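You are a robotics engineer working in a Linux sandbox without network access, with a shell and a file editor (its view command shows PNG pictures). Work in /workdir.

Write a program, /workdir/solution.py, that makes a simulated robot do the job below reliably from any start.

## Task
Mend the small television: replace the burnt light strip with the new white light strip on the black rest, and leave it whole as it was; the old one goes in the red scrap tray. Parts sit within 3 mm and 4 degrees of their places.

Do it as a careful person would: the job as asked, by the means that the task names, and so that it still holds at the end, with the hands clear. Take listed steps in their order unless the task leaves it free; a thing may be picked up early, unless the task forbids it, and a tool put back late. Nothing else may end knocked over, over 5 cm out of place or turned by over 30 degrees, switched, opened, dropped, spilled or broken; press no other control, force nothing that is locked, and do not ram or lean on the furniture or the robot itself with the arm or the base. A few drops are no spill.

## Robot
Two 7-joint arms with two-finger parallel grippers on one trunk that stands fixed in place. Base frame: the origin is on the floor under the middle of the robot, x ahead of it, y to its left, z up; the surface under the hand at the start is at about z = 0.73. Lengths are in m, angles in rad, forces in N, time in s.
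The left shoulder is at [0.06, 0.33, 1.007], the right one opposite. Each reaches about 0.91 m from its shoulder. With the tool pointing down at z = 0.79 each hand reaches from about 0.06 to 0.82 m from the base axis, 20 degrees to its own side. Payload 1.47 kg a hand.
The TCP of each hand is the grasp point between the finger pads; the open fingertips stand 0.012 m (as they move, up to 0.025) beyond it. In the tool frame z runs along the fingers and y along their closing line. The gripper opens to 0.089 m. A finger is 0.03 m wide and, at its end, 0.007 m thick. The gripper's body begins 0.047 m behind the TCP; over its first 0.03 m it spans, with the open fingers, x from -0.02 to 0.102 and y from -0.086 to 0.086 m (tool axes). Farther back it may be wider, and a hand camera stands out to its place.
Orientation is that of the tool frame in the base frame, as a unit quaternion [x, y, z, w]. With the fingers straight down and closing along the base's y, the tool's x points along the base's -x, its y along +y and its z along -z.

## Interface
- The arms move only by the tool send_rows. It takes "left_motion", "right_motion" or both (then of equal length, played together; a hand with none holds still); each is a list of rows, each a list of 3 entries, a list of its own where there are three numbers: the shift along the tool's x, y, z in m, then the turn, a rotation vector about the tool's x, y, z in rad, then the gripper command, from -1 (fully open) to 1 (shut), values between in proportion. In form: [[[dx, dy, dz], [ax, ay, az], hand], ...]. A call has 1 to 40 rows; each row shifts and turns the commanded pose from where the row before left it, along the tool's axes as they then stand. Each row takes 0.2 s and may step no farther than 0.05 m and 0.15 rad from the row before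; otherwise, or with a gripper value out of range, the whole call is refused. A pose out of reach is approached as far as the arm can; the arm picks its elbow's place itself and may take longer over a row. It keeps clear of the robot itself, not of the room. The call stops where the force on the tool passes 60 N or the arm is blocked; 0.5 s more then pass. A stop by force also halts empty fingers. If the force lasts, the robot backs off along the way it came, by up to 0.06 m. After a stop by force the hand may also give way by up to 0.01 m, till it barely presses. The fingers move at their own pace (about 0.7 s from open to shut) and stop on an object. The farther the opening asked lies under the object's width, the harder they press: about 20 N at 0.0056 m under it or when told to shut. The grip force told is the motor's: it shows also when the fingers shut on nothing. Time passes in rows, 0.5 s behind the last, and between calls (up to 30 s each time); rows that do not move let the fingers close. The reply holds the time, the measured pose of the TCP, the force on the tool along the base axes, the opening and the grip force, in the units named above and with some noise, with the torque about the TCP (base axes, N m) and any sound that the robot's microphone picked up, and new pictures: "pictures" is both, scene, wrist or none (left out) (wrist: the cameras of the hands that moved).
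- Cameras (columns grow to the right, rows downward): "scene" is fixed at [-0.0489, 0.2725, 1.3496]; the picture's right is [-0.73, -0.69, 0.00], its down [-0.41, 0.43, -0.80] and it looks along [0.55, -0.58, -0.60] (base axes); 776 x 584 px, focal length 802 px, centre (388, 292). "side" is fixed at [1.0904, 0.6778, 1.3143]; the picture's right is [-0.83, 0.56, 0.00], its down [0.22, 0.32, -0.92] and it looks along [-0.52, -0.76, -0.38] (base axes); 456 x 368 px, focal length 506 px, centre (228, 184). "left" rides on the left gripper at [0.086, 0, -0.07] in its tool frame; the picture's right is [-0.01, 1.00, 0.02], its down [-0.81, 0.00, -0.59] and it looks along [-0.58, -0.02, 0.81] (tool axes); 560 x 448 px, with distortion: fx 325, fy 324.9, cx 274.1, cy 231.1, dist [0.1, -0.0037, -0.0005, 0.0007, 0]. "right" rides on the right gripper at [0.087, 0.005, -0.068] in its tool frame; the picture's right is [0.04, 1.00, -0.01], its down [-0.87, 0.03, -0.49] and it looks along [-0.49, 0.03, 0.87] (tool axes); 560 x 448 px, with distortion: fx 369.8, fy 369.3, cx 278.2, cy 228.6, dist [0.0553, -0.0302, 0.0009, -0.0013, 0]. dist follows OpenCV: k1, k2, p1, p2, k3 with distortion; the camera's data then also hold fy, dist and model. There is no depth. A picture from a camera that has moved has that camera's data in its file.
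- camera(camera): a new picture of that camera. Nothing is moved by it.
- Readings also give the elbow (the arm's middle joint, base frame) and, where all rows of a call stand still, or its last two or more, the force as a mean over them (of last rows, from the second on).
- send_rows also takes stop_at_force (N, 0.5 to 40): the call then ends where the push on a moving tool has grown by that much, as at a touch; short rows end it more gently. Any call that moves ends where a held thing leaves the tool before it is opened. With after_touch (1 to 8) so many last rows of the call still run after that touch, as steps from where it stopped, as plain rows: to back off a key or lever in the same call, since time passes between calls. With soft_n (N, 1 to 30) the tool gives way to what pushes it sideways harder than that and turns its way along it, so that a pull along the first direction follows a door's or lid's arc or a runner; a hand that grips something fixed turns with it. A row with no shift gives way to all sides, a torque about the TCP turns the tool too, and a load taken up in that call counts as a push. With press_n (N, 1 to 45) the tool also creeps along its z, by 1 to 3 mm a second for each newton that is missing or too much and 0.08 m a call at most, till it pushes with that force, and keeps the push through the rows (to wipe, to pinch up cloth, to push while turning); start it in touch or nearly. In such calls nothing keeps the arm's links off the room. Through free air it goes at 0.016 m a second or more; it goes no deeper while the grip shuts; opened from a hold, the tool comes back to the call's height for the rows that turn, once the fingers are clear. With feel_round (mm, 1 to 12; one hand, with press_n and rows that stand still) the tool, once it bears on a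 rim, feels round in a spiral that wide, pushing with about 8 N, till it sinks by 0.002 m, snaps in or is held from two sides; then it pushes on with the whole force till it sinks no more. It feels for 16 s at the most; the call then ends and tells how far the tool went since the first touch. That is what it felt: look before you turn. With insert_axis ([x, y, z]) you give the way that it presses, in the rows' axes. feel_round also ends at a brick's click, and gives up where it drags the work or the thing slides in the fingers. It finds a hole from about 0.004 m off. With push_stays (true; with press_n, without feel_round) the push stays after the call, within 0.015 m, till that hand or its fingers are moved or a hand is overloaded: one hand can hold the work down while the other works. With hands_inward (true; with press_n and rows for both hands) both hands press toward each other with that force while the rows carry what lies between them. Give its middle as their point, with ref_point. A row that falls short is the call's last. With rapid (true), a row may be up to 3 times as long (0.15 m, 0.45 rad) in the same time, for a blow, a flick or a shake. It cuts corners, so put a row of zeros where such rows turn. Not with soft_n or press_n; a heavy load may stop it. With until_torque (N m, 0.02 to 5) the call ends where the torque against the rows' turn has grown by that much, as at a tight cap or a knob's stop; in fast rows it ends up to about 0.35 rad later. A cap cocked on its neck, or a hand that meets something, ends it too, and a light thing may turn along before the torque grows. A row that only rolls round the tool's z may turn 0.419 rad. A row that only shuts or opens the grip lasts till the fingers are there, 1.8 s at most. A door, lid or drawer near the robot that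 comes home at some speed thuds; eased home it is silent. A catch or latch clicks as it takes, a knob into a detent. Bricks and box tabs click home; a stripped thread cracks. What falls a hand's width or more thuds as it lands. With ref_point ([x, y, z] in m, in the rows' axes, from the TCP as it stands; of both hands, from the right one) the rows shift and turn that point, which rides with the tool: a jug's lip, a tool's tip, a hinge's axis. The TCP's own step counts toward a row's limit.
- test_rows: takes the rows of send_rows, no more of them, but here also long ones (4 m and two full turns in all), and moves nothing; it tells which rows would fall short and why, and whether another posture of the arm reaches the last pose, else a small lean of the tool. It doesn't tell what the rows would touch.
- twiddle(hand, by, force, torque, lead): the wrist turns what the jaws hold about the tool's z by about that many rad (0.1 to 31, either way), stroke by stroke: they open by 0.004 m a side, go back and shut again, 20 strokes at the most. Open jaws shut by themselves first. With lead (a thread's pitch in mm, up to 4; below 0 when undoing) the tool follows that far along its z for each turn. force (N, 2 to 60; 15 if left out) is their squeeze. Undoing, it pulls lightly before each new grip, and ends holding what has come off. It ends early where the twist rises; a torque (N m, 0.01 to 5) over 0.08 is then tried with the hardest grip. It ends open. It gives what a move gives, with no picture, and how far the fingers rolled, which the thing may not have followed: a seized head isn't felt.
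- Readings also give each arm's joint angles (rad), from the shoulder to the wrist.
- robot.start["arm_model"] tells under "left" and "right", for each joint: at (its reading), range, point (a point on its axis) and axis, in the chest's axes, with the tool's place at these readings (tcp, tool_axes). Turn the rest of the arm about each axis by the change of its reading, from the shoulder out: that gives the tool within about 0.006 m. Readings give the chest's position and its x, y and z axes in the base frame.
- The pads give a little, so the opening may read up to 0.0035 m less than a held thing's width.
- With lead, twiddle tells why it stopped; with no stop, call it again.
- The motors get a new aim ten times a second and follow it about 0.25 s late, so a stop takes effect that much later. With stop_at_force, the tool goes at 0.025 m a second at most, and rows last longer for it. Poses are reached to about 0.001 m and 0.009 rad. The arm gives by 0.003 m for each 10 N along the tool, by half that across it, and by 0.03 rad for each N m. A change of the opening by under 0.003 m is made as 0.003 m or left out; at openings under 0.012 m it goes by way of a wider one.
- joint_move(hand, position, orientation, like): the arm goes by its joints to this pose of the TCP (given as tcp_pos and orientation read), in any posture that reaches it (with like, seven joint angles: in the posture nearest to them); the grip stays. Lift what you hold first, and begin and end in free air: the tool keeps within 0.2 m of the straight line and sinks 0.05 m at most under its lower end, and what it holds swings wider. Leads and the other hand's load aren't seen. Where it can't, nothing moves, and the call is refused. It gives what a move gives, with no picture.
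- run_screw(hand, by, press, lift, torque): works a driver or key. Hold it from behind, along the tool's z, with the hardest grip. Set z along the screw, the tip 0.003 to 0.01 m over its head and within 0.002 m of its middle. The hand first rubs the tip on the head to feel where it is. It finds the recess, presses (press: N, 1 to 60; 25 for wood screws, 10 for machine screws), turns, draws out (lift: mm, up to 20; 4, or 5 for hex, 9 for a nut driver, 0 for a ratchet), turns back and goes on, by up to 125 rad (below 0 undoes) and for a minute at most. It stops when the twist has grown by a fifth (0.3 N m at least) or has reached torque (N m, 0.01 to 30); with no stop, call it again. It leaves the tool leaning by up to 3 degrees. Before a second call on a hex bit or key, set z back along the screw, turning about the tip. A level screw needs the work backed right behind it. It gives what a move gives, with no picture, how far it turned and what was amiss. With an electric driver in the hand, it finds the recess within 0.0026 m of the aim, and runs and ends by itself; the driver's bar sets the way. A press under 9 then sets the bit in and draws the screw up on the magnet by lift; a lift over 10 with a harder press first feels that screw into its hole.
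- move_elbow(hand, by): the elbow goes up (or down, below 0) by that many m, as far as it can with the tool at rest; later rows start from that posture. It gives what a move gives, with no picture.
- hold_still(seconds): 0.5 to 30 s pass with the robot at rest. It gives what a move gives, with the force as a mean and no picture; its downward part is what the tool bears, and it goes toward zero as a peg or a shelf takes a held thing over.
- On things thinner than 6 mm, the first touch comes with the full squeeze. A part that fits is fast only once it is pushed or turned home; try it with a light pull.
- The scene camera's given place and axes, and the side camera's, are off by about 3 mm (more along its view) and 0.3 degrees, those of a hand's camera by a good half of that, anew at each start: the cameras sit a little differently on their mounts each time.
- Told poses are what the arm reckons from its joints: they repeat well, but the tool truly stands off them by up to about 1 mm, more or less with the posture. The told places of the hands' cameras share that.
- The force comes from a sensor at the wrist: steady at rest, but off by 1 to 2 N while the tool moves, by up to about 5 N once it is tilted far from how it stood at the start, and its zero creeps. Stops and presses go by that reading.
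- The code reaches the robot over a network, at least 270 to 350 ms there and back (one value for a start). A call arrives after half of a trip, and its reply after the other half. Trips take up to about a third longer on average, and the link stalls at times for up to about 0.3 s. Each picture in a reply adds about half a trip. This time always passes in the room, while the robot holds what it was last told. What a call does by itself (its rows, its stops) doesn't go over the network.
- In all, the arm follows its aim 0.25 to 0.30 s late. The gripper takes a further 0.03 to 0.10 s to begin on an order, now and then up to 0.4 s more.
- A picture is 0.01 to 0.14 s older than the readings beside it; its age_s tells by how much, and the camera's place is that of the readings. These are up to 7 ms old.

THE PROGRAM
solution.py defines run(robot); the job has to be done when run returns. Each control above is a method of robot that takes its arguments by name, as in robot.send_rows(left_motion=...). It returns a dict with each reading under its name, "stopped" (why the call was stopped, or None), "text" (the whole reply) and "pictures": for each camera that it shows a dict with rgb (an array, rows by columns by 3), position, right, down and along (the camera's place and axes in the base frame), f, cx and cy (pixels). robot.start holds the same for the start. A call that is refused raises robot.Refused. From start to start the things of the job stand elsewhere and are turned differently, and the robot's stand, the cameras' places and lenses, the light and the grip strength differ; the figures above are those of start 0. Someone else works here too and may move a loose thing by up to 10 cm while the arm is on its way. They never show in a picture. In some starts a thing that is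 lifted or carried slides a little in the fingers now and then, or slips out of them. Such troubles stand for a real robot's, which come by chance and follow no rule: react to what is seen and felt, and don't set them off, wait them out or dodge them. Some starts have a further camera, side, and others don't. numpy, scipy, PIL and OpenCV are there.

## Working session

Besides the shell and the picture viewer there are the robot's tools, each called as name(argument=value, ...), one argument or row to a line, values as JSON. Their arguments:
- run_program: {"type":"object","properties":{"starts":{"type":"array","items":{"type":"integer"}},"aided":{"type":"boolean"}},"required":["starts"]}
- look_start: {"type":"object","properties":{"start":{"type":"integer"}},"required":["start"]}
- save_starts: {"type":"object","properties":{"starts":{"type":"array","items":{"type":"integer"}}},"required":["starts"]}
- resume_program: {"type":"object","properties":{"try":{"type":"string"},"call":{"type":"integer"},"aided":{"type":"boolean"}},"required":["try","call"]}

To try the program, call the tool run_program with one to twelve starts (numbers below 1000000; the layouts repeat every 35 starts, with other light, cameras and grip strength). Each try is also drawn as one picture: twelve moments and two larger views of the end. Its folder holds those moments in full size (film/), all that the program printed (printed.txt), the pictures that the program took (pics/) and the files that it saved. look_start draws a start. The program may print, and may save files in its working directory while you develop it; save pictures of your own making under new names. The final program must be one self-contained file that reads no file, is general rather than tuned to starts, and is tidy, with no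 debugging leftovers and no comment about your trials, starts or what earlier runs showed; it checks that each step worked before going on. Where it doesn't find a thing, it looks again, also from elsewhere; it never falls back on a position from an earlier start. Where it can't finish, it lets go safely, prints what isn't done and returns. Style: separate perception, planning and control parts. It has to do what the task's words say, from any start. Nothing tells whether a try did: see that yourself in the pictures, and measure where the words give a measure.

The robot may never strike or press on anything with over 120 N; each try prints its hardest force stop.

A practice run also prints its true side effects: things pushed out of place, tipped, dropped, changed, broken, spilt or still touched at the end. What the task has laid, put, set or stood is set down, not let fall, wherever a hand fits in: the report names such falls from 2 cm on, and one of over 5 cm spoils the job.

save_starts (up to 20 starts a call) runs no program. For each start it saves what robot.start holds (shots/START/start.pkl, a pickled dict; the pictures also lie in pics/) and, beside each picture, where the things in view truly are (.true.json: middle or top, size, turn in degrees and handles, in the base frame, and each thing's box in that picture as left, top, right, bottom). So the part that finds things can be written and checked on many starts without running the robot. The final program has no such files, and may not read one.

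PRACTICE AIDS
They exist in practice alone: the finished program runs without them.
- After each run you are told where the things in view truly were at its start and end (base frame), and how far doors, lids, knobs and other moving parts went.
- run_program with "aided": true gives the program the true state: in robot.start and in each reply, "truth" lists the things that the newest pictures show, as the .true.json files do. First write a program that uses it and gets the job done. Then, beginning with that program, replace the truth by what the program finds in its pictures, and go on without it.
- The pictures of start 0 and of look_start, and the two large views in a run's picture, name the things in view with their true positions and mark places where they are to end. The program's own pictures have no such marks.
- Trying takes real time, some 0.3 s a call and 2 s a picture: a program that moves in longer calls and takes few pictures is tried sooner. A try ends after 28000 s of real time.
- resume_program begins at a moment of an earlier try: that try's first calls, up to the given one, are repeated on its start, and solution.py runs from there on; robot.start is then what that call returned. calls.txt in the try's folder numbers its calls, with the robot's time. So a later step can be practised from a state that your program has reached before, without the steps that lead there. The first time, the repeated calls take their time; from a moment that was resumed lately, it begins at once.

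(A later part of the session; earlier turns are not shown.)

```bash
cd /workdir && wc -l src/*.py && cat src/60_skills.py
```

```text
  132 src/10_geometry.py
  230 src/20_view.py
  239 src/30_parts.py
  218 src/35_finding.py
  439 src/40_planning.py
  119 src/50_control.py
  347 src/60_skills.py
  255 src/70_job.py
 1979 total

# =============================================================================
# Skills: each joins perception, planning and control, and raises Trouble if it didn't work
# =============================================================================

TWISTS = (0.12, -0.12) * 4 + (0,)    # they break a post's friction on its pin
FEELING_OFFSETS = 0.002 * np.array([(0, 0), (1, 0), (-1, 0), (0, 1), (0, -1), (1, 1), (-1, -1), (1, -1), (-1, 1)])


@dataclass
class Hold:
    hand: str
    part: Part
    grip: np.ndarray    # the tool's pose in the part's frame


def required(result, complaint):
    if result is None:
        raise Trouble(complaint)
    return result


def lies_at(part, place):
    distance, angle = difference(part.pose, place)
    return distance < 0.005 and angle < 0.03


class Worker:
    def __init__(self, robot):
        self.hands = Hands(robot)
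        self.planner = Planner(robot.start, self.hands)
        self.bench = self.hold = None

    def use(self, bench, views):
        self.bench = bench
        bench.map_mat(views)
        self.planner.use(bench)

    def idle_hands(self):
        return [hand for hand in HANDS if not (self.hold and self.hold.hand == hand)]

    # --- Going places ---

    def go(self, hand, *poses, step=0.035):
        if self.hands.move(hand, *poses, step=step):
            raise Trouble(f"the {hand} hand was stopped on its way")

    def travel(self, hand, target, opening=None, has_priority=True):
        """Bring an empty hand to a pose, over the parts and past the other arm."""
        opening = self.hands.asked_openings[hand] if opening is None else opening
        route = self.planner.route(hand, target, opening, self.planner.body(OTHER[hand]))
        if route is None and has_priority and not self.hold:
            route = required(self.planner.route(hand, target, opening), f"the {hand} hand has no way to its place")
            self.make_way(OTHER[hand], route.swept)
        required(route, f"the {hand} hand has no free way")
        if difference(self.hands.aims[hand], route.leave)[0] > 0.005:
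            self.go(hand, route.leave)
        self.hands.set_opening(hand, opening)
        if any(self.hands.swing(hand, *station) for station in route.stations):
            raise Trouble(f"the {hand} hand was stopped on its way")
        if max(difference(self.hands.aims[hand], target)) > 0.004:
            self.go(hand, target)

    def make_way(self, hand, swept):
        """Have an idle hand leave the room that the other arm is about to sweep."""
        if gap_between(swept, self.planner.body(hand)) < ARM_GAP:
            pose = required(self.planner.waiting_pose(hand, swept), f"the {hand} hand can't make way")
            self.travel(hand, pose, has_priority=False)

    # --- Looking ---

    def look(self, camera):
        view = self.hands.look(camera)
        for hand in HANDS:
            if hand != camera:
                view.hide_balls(self.planner.body(hand))
        return view

    def choose_view(self, points, hands=None, keep_out=NOTHING, unlike=()):
        """An idle hand, and a pose from which it can see these points."""
        if self.hold:
            keep_out = np.vstack([self.planner.body(self.hold.hand), keep_out])
        return required(self.planner.viewpoint(hands or self.idle_hands(), points, keep_out, unlike), "no camera can get a view")

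    def look_from(self, hand, tool):
        self.travel(hand, tool)
        return self.look(hand)

    def view_of(self, points, **wishes):
        return self.look_from(*self.choose_view(points, **wishes))

    def freedom(self, part):
        if isinstance(part, (Post, Tray)):
            return LEVEL_AT_HEIGHT + ANY_SIZE * isinstance(part, Tray)
        return LEVEL if part in self.bench.in_set and not isinstance(part, Panel) else ANY_POSE

    def track(self, part, view, partly=False):
        """Update a part's pose if the view shows it at or near the place where it is thought to be."""
        sighting = best_sighting(part, [view], [part.pose], self.freedom(part), 0.006, 0.7, partly)
        pose = sighting.pose if sighting else self.scan(part, [view], part.pose, 0.03)
        if pose is not None:
            self.bench.note(part, pose)
        return pose is not None

    def scan(self, part, views, near, radius, least_share=0.6):
        """Search pictures for a part within a radius; its pose, or None."""
        guesses = self.bench.guesses(part, views, near, radius)
        sighting = best_sighting(part, views, guesses, self.freedom(part), 0.008, least_share)
        return sighting and facing(sighting.pose, near)

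    def locate(self, part):
        """Find a part anew: round its last place from two sides, then all over the mat."""
        last = self.bench.on_table(part, self.bench.case.pose) if part.pose is None else part.pose
        round_set = [self.bench.on_table(part, self.bench.case.pose @ shift(x, y))
                     for x, y in ((-0.17, 0), (-0.15, -0.25), (-0.15, 0.25), (0.03, -0.28), (0.03, 0.3))]
        eyes = []
        for place in [last, last] + round_set:
            with contextlib.suppress(Trouble):
                view = self.view_of(part.corners(place, margin=0.07), unlike=eyes[-1:])
                eyes.append(view.eye)
                pose = self.scan(part, [view], pose_of(last[:3, :3], (*place[:2, 3], last[2, 3])), 0.2, least_share=0.45)
                if pose is not None:
                    pose = self.scan(part, [self.view_of(part.corners(pose, margin=0.02))], pose, 0.06)
                if pose is not None:
                    return self.bench.note(part, pose)
        raise Trouble(f"the {part.name} is nowhere to be seen")

    def inspect(self, part):
        """Have an idle hand see exactly where a part is."""
        if not self.track(part, self.view_of(part.corners(margin=0.015))):
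            self.locate(part)

    # --- Taking parts ---

    def hover(self, part, choose, opening):
        """Bring a hand to just above a part and take a last look. `choose` gives the hand, its pose on the part
        and whatever else; it is asked again whenever the part turns out to lie elsewhere."""
        for _ in range(4):
            choice = required(choose(), f"no hand can get at the {part.name}")
            (hand, grip), planned = choice[:2], part.pose
            self.travel(hand, raised(planned @ grip, HOVER), opening)
            self.hands.tare(hand)
            view = self.look(hand)
            if part in self.bench.in_set and not isinstance(part, Panel) and not self.track(self.bench.case, view):
                self.locate(self.bench.case)
            elif not self.track(part, view, partly=True):
                self.locate(part)
            elif np.all(difference(planned, part.pose) < np.array([0.01, 0.1])):
                self.make_way(OTHER[hand], self.planner.bodies_at(hand, [part.pose @ grip], opening))
                return choice
        raise Trouble(f"the {part.name} doesn't show where it was seen before")

    def pick(self, part, choose):
        choice = self.hover(part, choose, open_width(part))
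        hand, grip = choice[:2]
        target = part.pose @ grip
        self.go(hand, raised(target, 0.018))
        feeling = 0.006 if isinstance(part, Panel) else 0.0    # a panel's low frame needs the fingers right on its sheet
        if self.hands.touch(hand, raised(target, -feeling), force=2.5) or self.hands.load(hand) < -1.5:
            if self.hands.tool(hand)[2, 3] > target[2, 3] + 0.004:
                raise Trouble(f"something keeps the fingers from the {part.name}")
            self.go(hand, raised(target, self.hands.tool(hand)[2, 3] - target[2, 3] + 0.0015))
        self.hands.set_opening(hand, 0.0)
        self.hold = Hold(hand, part, grip if feeling else raised(grip, self.hands.tool(hand)[2, 3] - target[2, 3]))
        self.hands.heard()
        self.check_hold()
        return choice

    def check_hold(self):
        hand, part, grip = vars(self.hold).values()
        part.pose = self.hands.aims[hand] @ inverse(grip)
        if not -0.004 < self.hands.opening(hand) - part.grip_width < 0.005:
            part.pose = self.bench.fallen(part)
            self.release()
            raise Trouble(f"the {part.name} isn't between the fingers")

    def pull(self):
        """Draw the held part gently out of its seat, a post with quick twists to and fro. It is free once it has risen
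        with little more than its own weight; else it is eased back and False is returned."""
        hand, part, grip = vars(self.hold).values()
        if isinstance(part, Post):
            most_load, twists, heights = 1.2, TWISTS, np.minimum(np.arange(0.005, 0.02, 0.001), 0.011)
        else:
            most_load, twists, heights = 4.5, (0, 0), (0.003, 0.006, 0.009, 0.012)
        seated, start = part.pose, self.hands.aims[hand]
        for height in heights:
            self.hands.strain({hand: [raised(seated, height) @ turn(Z, angle) @ grip for angle in twists]})
            if self.hands.tool(hand)[2, 3] > start[2, 3] + 0.0045 and self.hands.load(hand) < most_load:
                self.check_hold()
                self.bench.take_from_set(part)
                return True
        self.hands.strain({hand: [start]}, rows=6)
        return False

    def pry(self, prop, outward):
        """Draw the held corner of the screen up against the other hand's prop; whether the catch let go."""
        hand, screen, _ = vars(self.hold).values()
        helper, start = OTHER[hand], self.hands.aims[hand]
        waiting, near = (screen.pose @ pose for pose in approach_to(prop, outward))
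        outward, corner = screen.pose[:3, :3] @ outward, screen.pose[:3, :2] @ np.sign(prop[:2, 3])
        self.travel(helper, waiting, 0.0)
        try:
            self.go(helper, near, step=0.02)
            self.hands.touch(helper, shift(*-0.014 * outward) @ near, force=2.5, step=0.001)
            propped, up, down = self.hands.aims[helper], 0.006, 0.0
            for stage in range(20):
                squeeze = (0.0015 + 0.001 * stage) * outward
                peeled = turn(np.cross(corner, Z), 0.025 + 0.0015 * stage) @ start
                self.hands.strain({hand: [pose_of(peeled[:3, :3], start[:3, 3] + squeeze + up * Z)],
                                   helper: [shift(*-squeeze - down * Z) @ propped]}, rows=2 if stage else 4)
                rise, slid = self.hands.tool(hand)[2, 3] - start[2, 3], propped[2, 3] - self.hands.tool(helper)[2, 3]
                if "pop" in self.hands.heard():
                    return True
                if rise > 0.004 and self.hands.load(hand) < 3.0:
                    return self.hands.opening(hand) > screen.grip_width / 2
                # The corner is kept a little off the table, and the prop at the verge of sliding.
                up += 0.001 + 0.7 * (0.0045 - rise)
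                down += 0.0008 + 0.5 * (0.0004 * stage - slid)
            return False
        finally:
            risen = raised(start, max(0.002, self.hands.tool(hand)[2, 3] - start[2, 3]))
            self.hands.strain({hand: [risen], helper: [near]}, rows=5)
            self.hands.move(helper, waiting, step=0.02)

    # --- Moving and placing parts ---

    def move_held(self, *poses, step=0.025):
        """Move the held part through these poses."""
        hand, part, grip = vars(self.hold).values()
        self.make_way(OTHER[hand], self.planner.carry_room(hand, part, grip, list(poses)))
        self.bench.take_from_set(part)
        stopped = self.hands.move(hand, *(pose @ grip for pose in poses), step=step)
        self.check_hold()
        if stopped:
            raise Trouble(f"the {part.name} was stopped on its way")

    def carry(self, goal):
        """Bring the held part to just above a place."""
        part = self.hold.part
        self.move_held(raised(part.pose, 0.004), raised(part.pose, 0.01), *self.planner.carry_path(part, goal))

    def see(self, part, view):
        """Take a part's pose from a view; with a strip also that of the case, which shows round it."""
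        if isinstance(part, Strip) and not self.track(self.bench.case, view, partly=True):
            raise Trouble("the case isn't where it was")
        if not self.track(part, view):
            raise Trouble(f"the {part.name} doesn't show where it should be")

    def see_held(self, view):
        """Take from a view how the part sits in the fingers."""
        hand, part, _ = vars(self.hold).values()
        self.see(part, view)
        self.hold.grip = inverse(part.pose) @ self.hands.tool(hand)

    def lower(self, goal):
        """Lower the held part until it bears, and tell how far above the goal that is."""
        hand, part, grip = vars(self.hold).values()
        self.hands.touch(hand, raised(goal @ grip, -0.006))
        self.check_hold()
        return part.pose[2, 3] - goal[2, 3]

    def set_down(self, place):
        """Lay the held part down in a place and see that it lies there; returns the hand, which is then above it."""
        hand, part, _ = vars(self.hold).values()
        if not part.covers(place[:3, 3]) or tilt_of(part.pose) > 0.03:
            self.carry(place)
        self.move_held(raised(place, max(0.012, part.pose[2, 3] - place[2, 3])), step=0.012)
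        if self.lower(place) > 0.008:
            raise Trouble(f"something lies where the {part.name} is to go")
        part.pose = place
        self.release()
        if not self.track(part, self.look(hand), partly=True):
            self.inspect(part)
        if difference(part.pose, place)[0] > 0.02:
            raise Trouble(f"the {part.name} doesn't lie where it was put")
        return hand

    def insert(self, seat, entry, slack, camera=None):
        """Lower the held part into a seat, given in the case's frame. It enters at the height `entry`, and is in once
        it bears lower than `slack`. A camera lines it up first; if it lands on top, it is tried a little aside."""
        case, part = self.bench.case, self.hold.part
        for offset in FEELING_OFFSETS:
            aim = seat @ shift(*offset)
            for gap in (0.007, 0.004) if camera else ():
                self.move_held(raised(case.pose @ aim, entry + gap), step=0.008)
                self.see_held(self.look(camera))
            self.move_held(raised(case.pose @ aim, entry + 0.003), step=0.005)
            short = self.lower(case.pose @ aim)
            if short < slack:
                return
            self.move_held(raised(part.pose, max(entry - short, 0) + 0.004), step=0.004)
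        raise Trouble(f"the {part.name} doesn't go into its seat")

    def leave_in_seat(self, seat, camera):
        """Let go of an inserted part, and see that it lies in its seat."""
        case, part = self.bench.case, self.hold.part
        self.release()
        self.see(part, self.look(camera))
        if not lies_at(part, case.pose @ seat):
            raise Trouble(f"the {part.name} doesn't lie in its seat")
        self.bench.put_in_set(part, seat)

    @contextlib.contextmanager
    def or_put_back(self):
        """If what is done with the held part fails, it goes back to where it lay."""
        origin = self.hold.part.pose
        try:
            yield
        except Trouble:
            if self.hold and self.pull():
                self.set_down(origin)
            raise

    def press(self, hand, spot, most_force, twists=(0,)):
        """Press down on a spot harder and harder, twisting about it and giving way sideways, and ease off again;
        whether a catch was heard to take."""
        start, clicked = self.hands.aims[hand], "snap" in self.hands.heard()
        for _ in range(20):
            force = self.hands.force(hand)
            if clicked or self.hands.tool(hand)[2, 3] < start[2, 3] - 0.007:
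                break
            deeper = shift(*0.0003 * force[:2], -0.002 * (force[2] < most_force)) @ self.hands.aims[hand]
            self.hands.strain({hand: [shift(*spot) @ turn(Z, angle) @ shift(*-spot) @ deeper for angle in twists]})
            clicked = "snap" in self.hands.heard()
        self.hands.strain({hand: [raised(start, self.hands.tool(hand)[2, 3] - start[2, 3])]}, rows=3)
        return clicked

    def release(self):
        hand, part, _ = vars(self.hold).values()
        self.hold = None
        self.hands.set_opening(hand, open_width(part))
        self.go(hand, raised(self.hands.aims[hand], 0.02), raised(self.hands.aims[hand], HOVER))

    def let_go(self):
        """Set down whatever is held, right where it is."""
        if self.hold:
            with contextlib.suppress(Trouble):
                part = self.hold.part
                self.lower(raised(part.pose, self.bench.table - part.corners()[:, 2].min()))
                self.release()

    def withdraw(self):
        """Take both hands well away from the parts."""
        surfaces = [apply(part.pose, box_surface(part.box(), 0.05)) for part in self.bench.placed_parts()]
        for hand in HANDS:
            with contextlib.suppress(Trouble):
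                self.make_way(hand, np.insert(np.vstack(surfaces), 3, 0.1, axis=1))
```

```bash
cd /workdir && cat src/70_job.py && cat build.py && cat dev/tail.py && cat dev/r.sh
```

```text
# =============================================================================
# The job
# =============================================================================

ATTEMPTS = 5    # at each step


class Repair(Worker):
    """Each step can be begun again from wherever a failed attempt has left the parts."""

    def __init__(self, robot):
        super().__init__(robot)
        self.survey = [View(picture, self.hands.tool(name), FULL_OPENING, self.hands.mount_errors[name])
                       if name in HANDS else View(picture) for name, picture in robot.start["pictures"].items()]
        self.vain_eyes = []    # places from where a look has told nothing
        self.latched = True
        self.side = None    # of the burnt strip

    def steps(self):
        return [("find the television", self.find_set),
                ("find the new strip and the scrap tray", self.find_loose_parts),
                ("take off the screen", self.take_off_screen),
                ("take off the diffuser", self.take_off_diffuser),
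                ("tell which strip is burnt", self.find_burnt_strip),
                ("pull the first post", functools.partial(self.pull_post, 1)),
                ("pull the second post", functools.partial(self.pull_post, -1)),
                ("put the burnt strip in the scrap tray", self.scrap_old_strip),
                ("fit the new strip", self.fit_new_strip),
                ("press on the first post", functools.partial(self.refit_post, 1)),
                ("press on the second post", functools.partial(self.refit_post, -1)),
                ("put back the diffuser", self.refit_diffuser),
                ("put back the screen", self.refit_screen),
                ("click the screen home", self.click_screen)]

    # --- Surveying ---

    def find_set(self):
        sightings = [spot_screen(view, shift(0.55, 0, 0.79), 0.6) for view in self.survey]
        if not any(sightings):
            self.look_round()
            raise Trouble("no camera shows it")
        rough = max(filter(None, sightings), key=lambda sighting: sighting.support * sighting.share)
        self.use(Bench(rough.pose, rough.growth), self.survey)
        hand, tool = self.choose_view(self.bench.screen.corners(margin=0.04), unlike=self.vain_eyes)
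        views = [self.look_from(hand, tool)]
        aside = self.planner.sidestep(hand, self.bench.screen.corners(margin=0.015))
        if aside is not None:
            views.append(self.look_from(hand, aside))
        exact = measure_screen(views, rough.pose) if aside is not None else None
        if exact is None:
            self.survey = views + [self.look("scene")]
            self.vain_eyes.append(views[0].eye)
            raise Trouble("it can't be measured from here")
        self.survey += views + [self.look("scene")]
        self.use(Bench(exact.pose, exact.growth), self.survey)

    def look_round(self):
        """Begin the survey afresh, with both hands a little higher and turned."""
        for hand in HANDS:
            unwinding = np.sign(self.hands.joints(hand)[6]) * SIDE[hand]
            self.hands.move(hand, raised(self.hands.aims[hand], 0.02) @ turn(Z, 0.8 * unwinding))
        self.survey = [self.look(camera) for camera in ("scene", *HANDS)]

    def find_loose_parts(self):
        bench = self.bench
        for part, rest_height in ((bench.new_strip, 0.012), (bench.tray, 0.0)):
            near = raised(bench.on_table(part, bench.case.pose @ shift(-0.1)), rest_height)
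            for views in ([view for view in self.survey if view.tool is not None], self.survey[:1]):
                if part.pose is None:
                    part.pose = self.scan(part, views, near, 0.4)
            if part.pose is None:
                self.locate(part)

    # --- Taking apart ---

    def take_off_screen(self):
        bench, screen = self.bench, self.bench.screen
        if self.latched:
            self.unlatch_screen()
        for side in (1, -1):
            if not self.planner.parking(screen):
                beside = bench.on_table(screen, bench.case.pose @ shift(-0.05, side * 0.3))
                self.survey.append(self.view_of(screen.corners(beside, margin=0.04)))
                self.use(bench, self.survey)
        _, _, place = self.pick(screen, lambda: self.planner.parking(screen))
        if overlap(screen.corners(), bench.case.corners()):
            self.latched = not self.pull()
            if self.latched:
                raise Trouble("its catch still holds")
            bench.put_in_set(bench.diffuser, shift(z=bench.diffuser.seat_height))
        self.set_down(place)

    def unlatch_screen(self):
        screen = self.bench.screen
        hand, _, prop, outward = required(self.planner.pry(), "the hands can't get at it")
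        self.travel(OTHER[hand], screen.pose @ approach_to(prop, outward)[0], 0.0)
        _, _, prop, outward = self.pick(screen, self.planner.pry)
        self.latched = not self.pry(prop, outward)
        self.let_go()
        if self.latched:
            raise Trouble("its catch doesn't let go")

    def take_off_diffuser(self):
        diffuser = self.bench.diffuser
        self.inspect(self.bench.screen)
        _, _, place = self.pick(diffuser, lambda: self.planner.parking(diffuser))
        self.set_down(place)

    def find_burnt_strip(self):
        bench, case = self.bench, self.bench.case
        view = self.view_of(case.corners(margin=0.015), unlike=self.vain_eyes)
        if not self.track(case, view):
            self.locate(case)
        redness = {side: bench.old_strip.shade([view], case.pose @ case.seat(side), REDNESS) for side in (-1, 1)}
        self.side = max(redness, key=redness.get)
        if not redness[self.side] > redness[-self.side] + 0.1:
            self.vain_eyes.append(view.eye)
            raise Trouble("both strips look alike from here")
        bench.put_in_set(bench.old_strip, case.seat(self.side))
        for (side, end), post in bench.posts.items():
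            bench.put_in_set(post, case.pin(side, end))

    def pull_post(self, end):
        case, post = self.bench.case, self.bench.posts[self.side, end]
        self.pick(post, lambda: self.planner.grip(post, case.pose @ case.lane(end)))
        if not self.pull():
            raise Trouble("it doesn't come off")
        hand = self.set_down(case.pose @ case.lane(end))
        if not self.track(case, self.look(hand)):    # the twisting may have turned it
            self.inspect(case)
        self.bench.put_in_set(post, inverse(case.pose) @ post.pose)

    def scrap_old_strip(self):
        strip, tray = self.bench.old_strip, self.bench.tray

        def place():
            return facing(raised(tray.pose, -tray.depth - strip.bottom), strip.pose)

        if self.is_scrapped():
            return
        hand, _ = self.pick(strip, lambda: self.planner.grip(strip, place()))
        self.bench.case.filled_seats = (-self.side,)
        self.carry(place())
        view = self.look(hand)
        view.hide(strip.corners(margin=0.003))
        if not self.track(tray, view, partly=True):
            self.locate(tray)
        self.set_down(place())
        if not self.is_scrapped():
            raise Trouble("it doesn't lie in the tray")

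    def is_scrapped(self):
        strip, tray = self.bench.old_strip, self.bench.tray
        self.inspect(tray)
        if strip not in self.bench.in_set:
            self.inspect(strip)
        return tray.covers(strip.corners()) and strip.corners()[:, 2].max() < tray.pose[2, 3] + 0.003

    # --- Putting together ---

    def fit_new_strip(self):
        strip, case = self.bench.new_strip, self.bench.case
        seat = case.seat(self.side)
        strip.pose = facing(strip.pose, case.pose)
        strip.outline_shows = not overlap(strip.corners(), case.corners())
        self.inspect(case)
        hand, _ = self.pick(strip, lambda: self.planner.grip(strip, case.pose @ seat))
        with self.or_put_back():
            self.carry(case.pose @ seat)
            strip.outline_shows = False
            self.see_held(self.look(hand))
            self.insert(seat, case.pin_height, slack=0.0025, camera=hand)
        self.leave_in_seat(seat, hand)
        case.filled_seats = (-1, 1)

    def refit_post(self, end):
        case, post = self.bench.case, self.bench.posts[self.side, end]
        pin = case.pin(self.side, end)
        if post.covers((case.pose @ pin)[:3, 3]):
            self.pull_post(end)
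        hand, _ = self.pick(post, lambda: self.planner.grip(post, case.pose @ pin))
        with self.or_put_back():
            self.carry(case.pose @ pin)
            self.insert(pin, case.pin_height, slack=case.pin_height - 0.0008)
            clicked = self.press(hand, post.pose[:3, 3], most_force=11.0, twists=TWISTS)
            self.check_hold()
            if not clicked:
                raise Trouble("it doesn't click")
        self.release()
        self.bench.put_in_set(post, pin)

    def refit_diffuser(self):
        diffuser, case = self.bench.diffuser, self.bench.case
        if overlap(diffuser.corners(), case.corners()):
            self.take_off_diffuser()
        self.refit_panel(diffuser, case, diffuser.seat_height, slack=0.002)

    def refit_screen(self):
        bench, screen = self.bench, self.bench.screen
        if overlap(screen.corners(), bench.case.corners()):
            self.inspect(screen)
            if lies_at(screen, raised(bench.case.pose, screen.seat_height)):
                return bench.put_in_set(screen, shift(z=screen.seat_height))
            self.take_off_screen()
        self.refit_panel(screen, bench.diffuser, screen.seat_height - bench.diffuser.seat_height, slack=0.004)

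    def refit_panel(self, panel, base, height, slack):
        """Lay a panel into its seat, at this height on a base. The other hand's camera sees first the base and then
        the held panel from one and the same pose, so that its errors drop out."""
        planned = raised(base.pose, height)
        hand, grip = required(self.planner.grip(panel, planned), f"no hand can get at the {panel.name}")
        both = np.vstack([base.corners(margin=0.005), panel.corners(raised(planned, 0.025), margin=0.005)])
        carrying = self.planner.carry_room(hand, panel, grip, [planned, raised(planned, 0.03)])
        watcher, lookout = self.choose_view(both, [OTHER[hand]], carrying)
        if not self.track(base, self.look_from(watcher, lookout)):
            self.locate(base)
        place = raised(level(base.pose[:3, 3], yaw_of(base.pose)), height)
        if difference(place, planned)[0] > 0.012:
            raise Trouble(f"the {base.name} has been moved")
        seat = inverse(self.bench.case.pose) @ place
        self.pick(panel, lambda: self.planner.grip(panel, place, hands=[hand]))
        with self.or_put_back():
            self.carry(place)
            self.see_held(self.look_from(watcher, lookout))
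            self.insert(seat, -panel.bottom - height, slack, watcher)
        self.leave_in_seat(seat, watcher)

    def click_screen(self):
        screen = self.bench.screen
        hand, pose = self.hover(screen, lambda: self.planner.fingertip_on(screen, -screen.depth * Z), 0.0)
        target = screen.pose @ pose
        self.go(hand, raised(target, 0.014))
        clicked = self.hands.touch(hand, raised(target, -0.008)) and self.press(hand, screen.pose[:3, 3], most_force=42.0)
        self.go(hand, raised(target, HOVER))
        if not clicked:
            raise Trouble("its catch doesn't take")


def run(robot):
    repair = Repair(robot)
    steps = repair.steps()
    for index, (name, step) in enumerate(steps):
        for _ in range(ATTEMPTS):
            try:
                step()
                break
            except (Trouble, robot.Refused) as trouble:
                print(f"Couldn't {name}: {trouble}.")
                repair.let_go()
        else:
            print("Not done:", "; ".join(name for name, _ in steps[index:]))
            break
    if repair.bench:
        repair.withdraw()
"""build.py [final] | [resume RUN STEP [CALL]] [stop STEP] [extra FILE]"""
import sys,glob,re
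a=sys.argv[1:]
s='\n\n\n'.join(open(f).read().strip('\n') for f in sorted(glob.glob('/workdir/src/*.py')))+'\n'
if 'final' not in a:
    res=None
    if 'resume' in a:
        i=a.index('resume'); run,step=a[i+1],int(a[i+2])
        call=int(a[i+3]) if len(a)>i+3 and a[i+3].isdigit() else min(int(re.findall(r'_(\d+)\.pkl',f)[0]) for f in glob.glob(f'/workdir/runs/{run}/state{step}_*.pkl'))
        res=(run,step,call); print(res)
    if 'extra' in a: s+=open(a[a.index('extra')+1]).read()
    s+=f"\nRESUME={res}\nSTOP={int(a[a.index('stop')+1]) if 'stop' in a else None}\n"+open('/workdir/dev/tail.py').read()
open('/workdir/solution.py','w').write(s)


# ----------------------------------------------------------------- development only
import pickle as _pk, time as _time, traceback as _tb
np.set_printoptions(suppress=True, precision=4, linewidth=200)
import builtins as _bi
_LOGF = open('log.txt', 'w')
def print(*a):
    _bi.print(*a, file=_LOGF, flush=True)
    if not str(a[0]).startswith((' ', '==', 'TROUBLE')): _bi.print(*a)
class _Log:
    def __init__(s, robot, n=0):
        s._r = robot; s.start = robot.start; s.Refused = robot.Refused; s.n = n; s.truth = []; s.t = 0
    def __getattr__(s, name):
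        f = getattr(s._r, name)
        def call(**kw):
            try: rep = f(**kw)
            except s.Refused as e:
                print('   REFUSED', name, e); raise
            s.n += 1
            if rep.get('truth') and name == 'camera': s.truth = rep['truth']
            if name != 'camera':
                h = kw.get('hand') or ('left' if 'left_motion' in kw else 'right'); s.t = rep['time_s']
                extra = [l[:150] for l in rep['text'].split('\n') if not l.startswith(('left_', 'right_', 'chest', 'time_s')) and 'joints allow' not in l]
                extra = [('touch' if 'changed by as much' in l else l) for l in extra]
                print('  %d %s %s%s t%.0f p%s F%s w%.4f q3=%.2f q7=%.2f %s' % (s.n, name[:5], h[0], len(kw.get(h + '_motion', [])) or '', rep['time_s'], rep[h + '_tcp_pos'],
                      rep.get(h + '_mean force', rep[h + '_ft_force']), rep[h + '_gripper_width'], rep[h + '_joint angles'][2], rep[h + '_joint angles'][6], extra or ''))
                if 'left_motion' in kw and 'right_motion' in kw: print('          r p%s F%s w%.4f' % (rep['right_tcp_pos'], rep.get('right_mean force', rep['right_ft_force']), rep['right_gripper_width']))
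            return rep
        return call
class _P(_pk.Pickler):
    def persistent_id(s, o):
        if isinstance(o, _Log): return 'robot'
        if isinstance(o, type) and globals().get(o.__name__) is o and o.__module__ == __name__: return o.__name__
class _U(_pk.Unpickler):
    def persistent_load(s, k): return _L if k == 'robot' else globals()[k]
View.__getstate__ = lambda s: {**s.__dict__, 'rgb': s.rgb.astype(np.uint8), '_channels': {}}
def _setstate(s, d): s.__dict__.update(d); s.rgb = s.rgb.astype(np.float32)
View.__setstate__ = _setstate
def _dump(o, name):
    with open(name, 'wb') as f: _P(f).dump(o)
_look = Worker.look
def _look2(s, camera):
    v = _look(s, camera); v.n = _L.n; print('  %d look %s' % (_L.n, camera))
    b = s.bench
    _dump(dict(view=v, truth=_L.truth, parts=b.placed_parts() if b else []), 'v%03d.pkl' % _L.n); return v
Worker.look = _look2
_TRUE = {'screen': 'silver-framed screen', 'diffuser': 'white diffuser panel', 'case': 'small television case', 'burnt strip': 'burnt light strip',
         'new strip': 'white light strip', 'post': 'blue support post', 'scrap tray': 'red scrap tray'}
_best = best_sighting
def best_sighting(part, views, guesses, freedom, slack=0.005, least_share=0.6, partly=False):
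    s = _best(part, views, guesses, freedom, slack, least_share, partly); ok = s is not None
    if not ok and guesses: s = max((fit(part, views, g, freedom, slack) for g in guesses), key=lambda s: s.support * s.share)
    if s:
        mid = apply(s.pose, (0, 0, (part.top + part.bottom) / 2)); err = ''
        ts = [t for t in _L.truth if t['name'] == _TRUE[part.name]]
        if ts:
            t = min(ts, key=lambda t: np.linalg.norm(mid - t['centre']))
            err = 'ERR %s %.1f' % (((mid - t['centre']) * 1000).round(1), (np.degrees(yaw_of(s.pose)) - t['yaw']) % 180 - 90)
        print('     %s %s %s %s size %.4f n%d %.2f moved %s %s' % ('saw' if ok else 'MISSED', part.name, s.pose[:3, 3], np.degrees([yaw_of(s.pose), s.pose[2, 0], s.pose[2, 1]]).round(1),
              s.growth * part.scale, s.support, s.share, ((s.pose[:3, 3] - guesses[0][:3, 3]) * 1000).round(1), err))
    return s if ok else None
_lower = Worker.lower
def _lower2(s, goal):
    name = s.hold.part.name; r = _lower(s, goal); print('     short %s %.1f' % (name, 1000 * r)); return r
Worker.lower = _lower2
_run, _steps, _Repair = run, Repair.steps, Repair
def run(robot):
    global _L
    _L = _Log(robot, RESUME[2] if RESUME else 0)
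    def steps(s):
        def wrap(i, name, step):
            def go():
                print('== step %d %s: call %d t%.0f cpu %.0f' % (i, name, _L.n, _L.t, _time.process_time()))
                if i: _dump(s, 'state%d_%d.pkl' % (i, _L.n))
                if i == STOP: raise SystemExit
                try: step()
                except Trouble as e:
                    print('TROUBLE', name, '->', e); raise
            return name, go
        return [wrap(i, *x) for i, x in enumerate(_steps(s))][RESUME[1] if RESUME else 0:]
    Repair.steps = steps
    if RESUME:
        old = _U(open('/workdir/runs/%s/state%d_%d.pkl' % RESUME, 'rb')).load()
        Repair.__init__ = lambda s, robot: s.__dict__.update(old.__dict__)
    try: _run(_L)
    except SystemExit: pass
    print('END call %d t%.0f cpu %.0f' % (_L.n, _L.t, _time.process_time()))
for d in /workdir/runs/$1_*; do echo "## $(basename $d) $(tail -1 $d/log.txt | cut -c1-150)"; grep -E "TROUBLE|MISSED|leant|REFUSED|thud|left the|slid|slip|crack|Traceback" $d/log.txt | cut -c1-${W:-190} | head -${N:-12}; grep "short" $d/log.txt | awk '{printf "%s %s, ", substr($2,1,3), $NF}'; echo; done
```

```bash
cd /workdir && cut -c1-200 runs/036_start1/log.txt | head -70
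```

```text
== step 9 press on the first post: call 125 t0 cpu 1
  126 send_ r3 t261 p[0.6528, -0.2004, 0.8345] F[0.3, 0.2, 0.2] w0.0304 q3=0.21 q7=-1.11 
  127 look right
     saw case [ 0.6397 -0.2835  0.7738] [-8.8  0.   0. ] size 1.0525 n120 0.93 moved [ 0.2 -0.3  0.1] ERR [ 0.7 -1.5 -1.2] 0.2
     saw post [ 0.6521 -0.1998  0.7464] [-8.6  0.   0. ] size 1.0525 n38 1.00 moved [-0.1  0.1 -0. ] ERR [ 0.1 -1.8 -1. ] 0.4
  128 send_ r2 t263 p[0.6527, -0.201, 0.7935] F[0.7, 0.3, 0.9] w0.0304 q3=0.20 q7=-1.11 
  129 send_ r13 t267 p[0.6513, -0.1987, 0.7745] F[0.0, 0.2, 0.2] w0.0304 q3=0.20 q7=-1.10 
  130 send_ r2 t268 p[0.6514, -0.1995, 0.7748] F[0.33, 0.11, 0.42] w0.0147 q3=0.20 q7=-1.10 
  131 send_ r6 t270 p[0.6864, -0.2431, 0.7898] F[0.3, 0.0, 0.3] w0.0147 q3=0.19 q7=-1.18 
  132 send_ r1 t272 p[0.6864, -0.2429, 0.7879] F[0.5, 0.0, 0.2] w0.0147 q3=0.18 q7=-1.18 
  133 send_ r12 t274 p[0.6868, -0.2426, 0.7829] F[0.0, -0.1, 1.5] w0.0147 q3=0.19 q7=-1.19 ['touch']
     short post 6.0
  134 send_ r21 t279 p[0.6863, -0.2426, 0.7825] F[0.3, 0.44, 3.76] w0.0147 q3=0.19 q7=-1.18 
  135 send_ r21 t284 p[0.6864, -0.2425, 0.7816] F[-1.12, 1.21, 5.94] w0.0147 q3=0.20 q7=-1.18 
  136 send_ r21 t289 p[0.686, -0.2422, 0.7811] F[-3.21, -0.22, 8.58] w0.0147 q3=0.20 q7=-1.17 
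  137 send_ r21 t294 p[0.686, -0.2423, 0.7797] F[-1.0, 0.1, 8.39] w0.0147 q3=0.21 q7=-1.17 
  138 send_ r21 t299 p[0.6859, -0.2422, 0.7792] F[-2.02, 0.22, 10.9] w0.0147 q3=0.21 q7=-1.17 
  139 send_ r21 t305 p[0.6855, -0.2427, 0.775] F[2.58, 0.84, 5.39] w0.0140 q3=0.21 q7=-1.16 ['heard: snap']
  140 send_ r6 t307 p[0.6857, -0.2426, 0.7751] F[-1.74, 0.11, 2.15] w0.0140 q3=0.21 q7=-1.16 
  141 send_ r2 t308 p[0.6866, -0.2425, 0.7752] F[-0.38, 0.1, 0.2] w0.0290 q3=0.21 q7=-1.17 
  142 send_ r3 t310 p[0.6856, -0.2432, 0.8338] F[0.0, 0.0, -0.2] w0.0290 q3=0.23 q7=-1.18 
== step 10 press on the second post: call 142 t310 cpu 1
  143 send_ r4 t312 p[0.6285, -0.3662, 0.8361] F[0.4, -0.1, 0.5] w0.0290 q3=0.17 q7=-1.41 
  144 look right
     saw case [ 0.6401 -0.2829  0.7737] [-8.7  0.   0. ] size 1.0525 n109 0.81 moved [ 0.4  0.6 -0. ] ERR [ 0.1 -0.9 -1.3] 0.3
     saw post [ 0.6276 -0.3659  0.7464] [-8.6  0.   0. ] size 1.0525 n38 1.00 moved [-0.4 -0.1 -0. ] ERR [ 0.6 -1.9 -0.9] -0.6
  145 send_ r2 t314 p[0.6285, -0.3656, 0.7926] F[0.5, -0.2, 0.3] w0.0290 q3=0.16 q7=-1.40 
  146 send_ r12 t318 p[0.6278, -0.3664, 0.7749] F[0.1, -0.1, 0.1] w0.0290 q3=0.16 q7=-1.40 
  147 send_ r2 t320 p[0.6277, -0.3664, 0.7749] F[0.16, -0.12, 0.15] w0.0147 q3=0.16 q7=-1.40 
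  148 send_ r6 t322 p[0.6725, -0.3349, 0.7905] F[0.0, 0.7, 0.7] w0.0147 q3=0.17 q7=-1.35 
  149 send_ r1 t323 p[0.6726, -0.3366, 0.7869] F[0.2, 0.0, 0.3] w0.0147 q3=0.17 q7=-1.35 
  150 send_ r11 t325 p[0.6728, -0.3364, 0.7828] F[-0.2, 0.0, 1.0] w0.0147 q3=0.17 q7=-1.35 ['touch']
     short post 5.8
  151 send_ r21 t331 p[0.6726, -0.3362, 0.782] F[0.29, -0.48, 3.1] w0.0147 q3=0.17 q7=-1.33 
  152 send_ r21 t336 p[0.6721, -0.3366, 0.7812] F[-1.48, -0.41, 6.08] w0.0147 q3=0.18 q7=-1.33 
  153 send_ r21 t341 p[0.672, -0.3366, 0.7796] F[-1.7, -0.41, 6.19] w0.0147 q3=0.18 q7=-1.33 
  154 send_ r21 t346 p[0.672, -0.3365, 0.7762] F[-0.72, -0.26, 4.69] w0.0143 q3=0.19 q7=-1.32 ['heard: snap']
  155 send_ r6 t348 p[0.6723, -0.3364, 0.7762] F[-1.71, -0.14, 1.91] w0.0143 q3=0.19 q7=-1.32 
  156 send_ r2 t350 p[0.6725, -0.3365, 0.7762] F[0.07, -0.15, 0.19] w0.0287 q3=0.19 q7=-1.32 
  157 send_ r3 t351 p[0.6731, -0.3361, 0.8364] F[0.5, 0.1, 0.2] w0.0287 q3=0.21 q7=-1.34 
== step 11 put back the diffuser: call 157 t351 cpu 1
END call 157 t351 cpu 1
```

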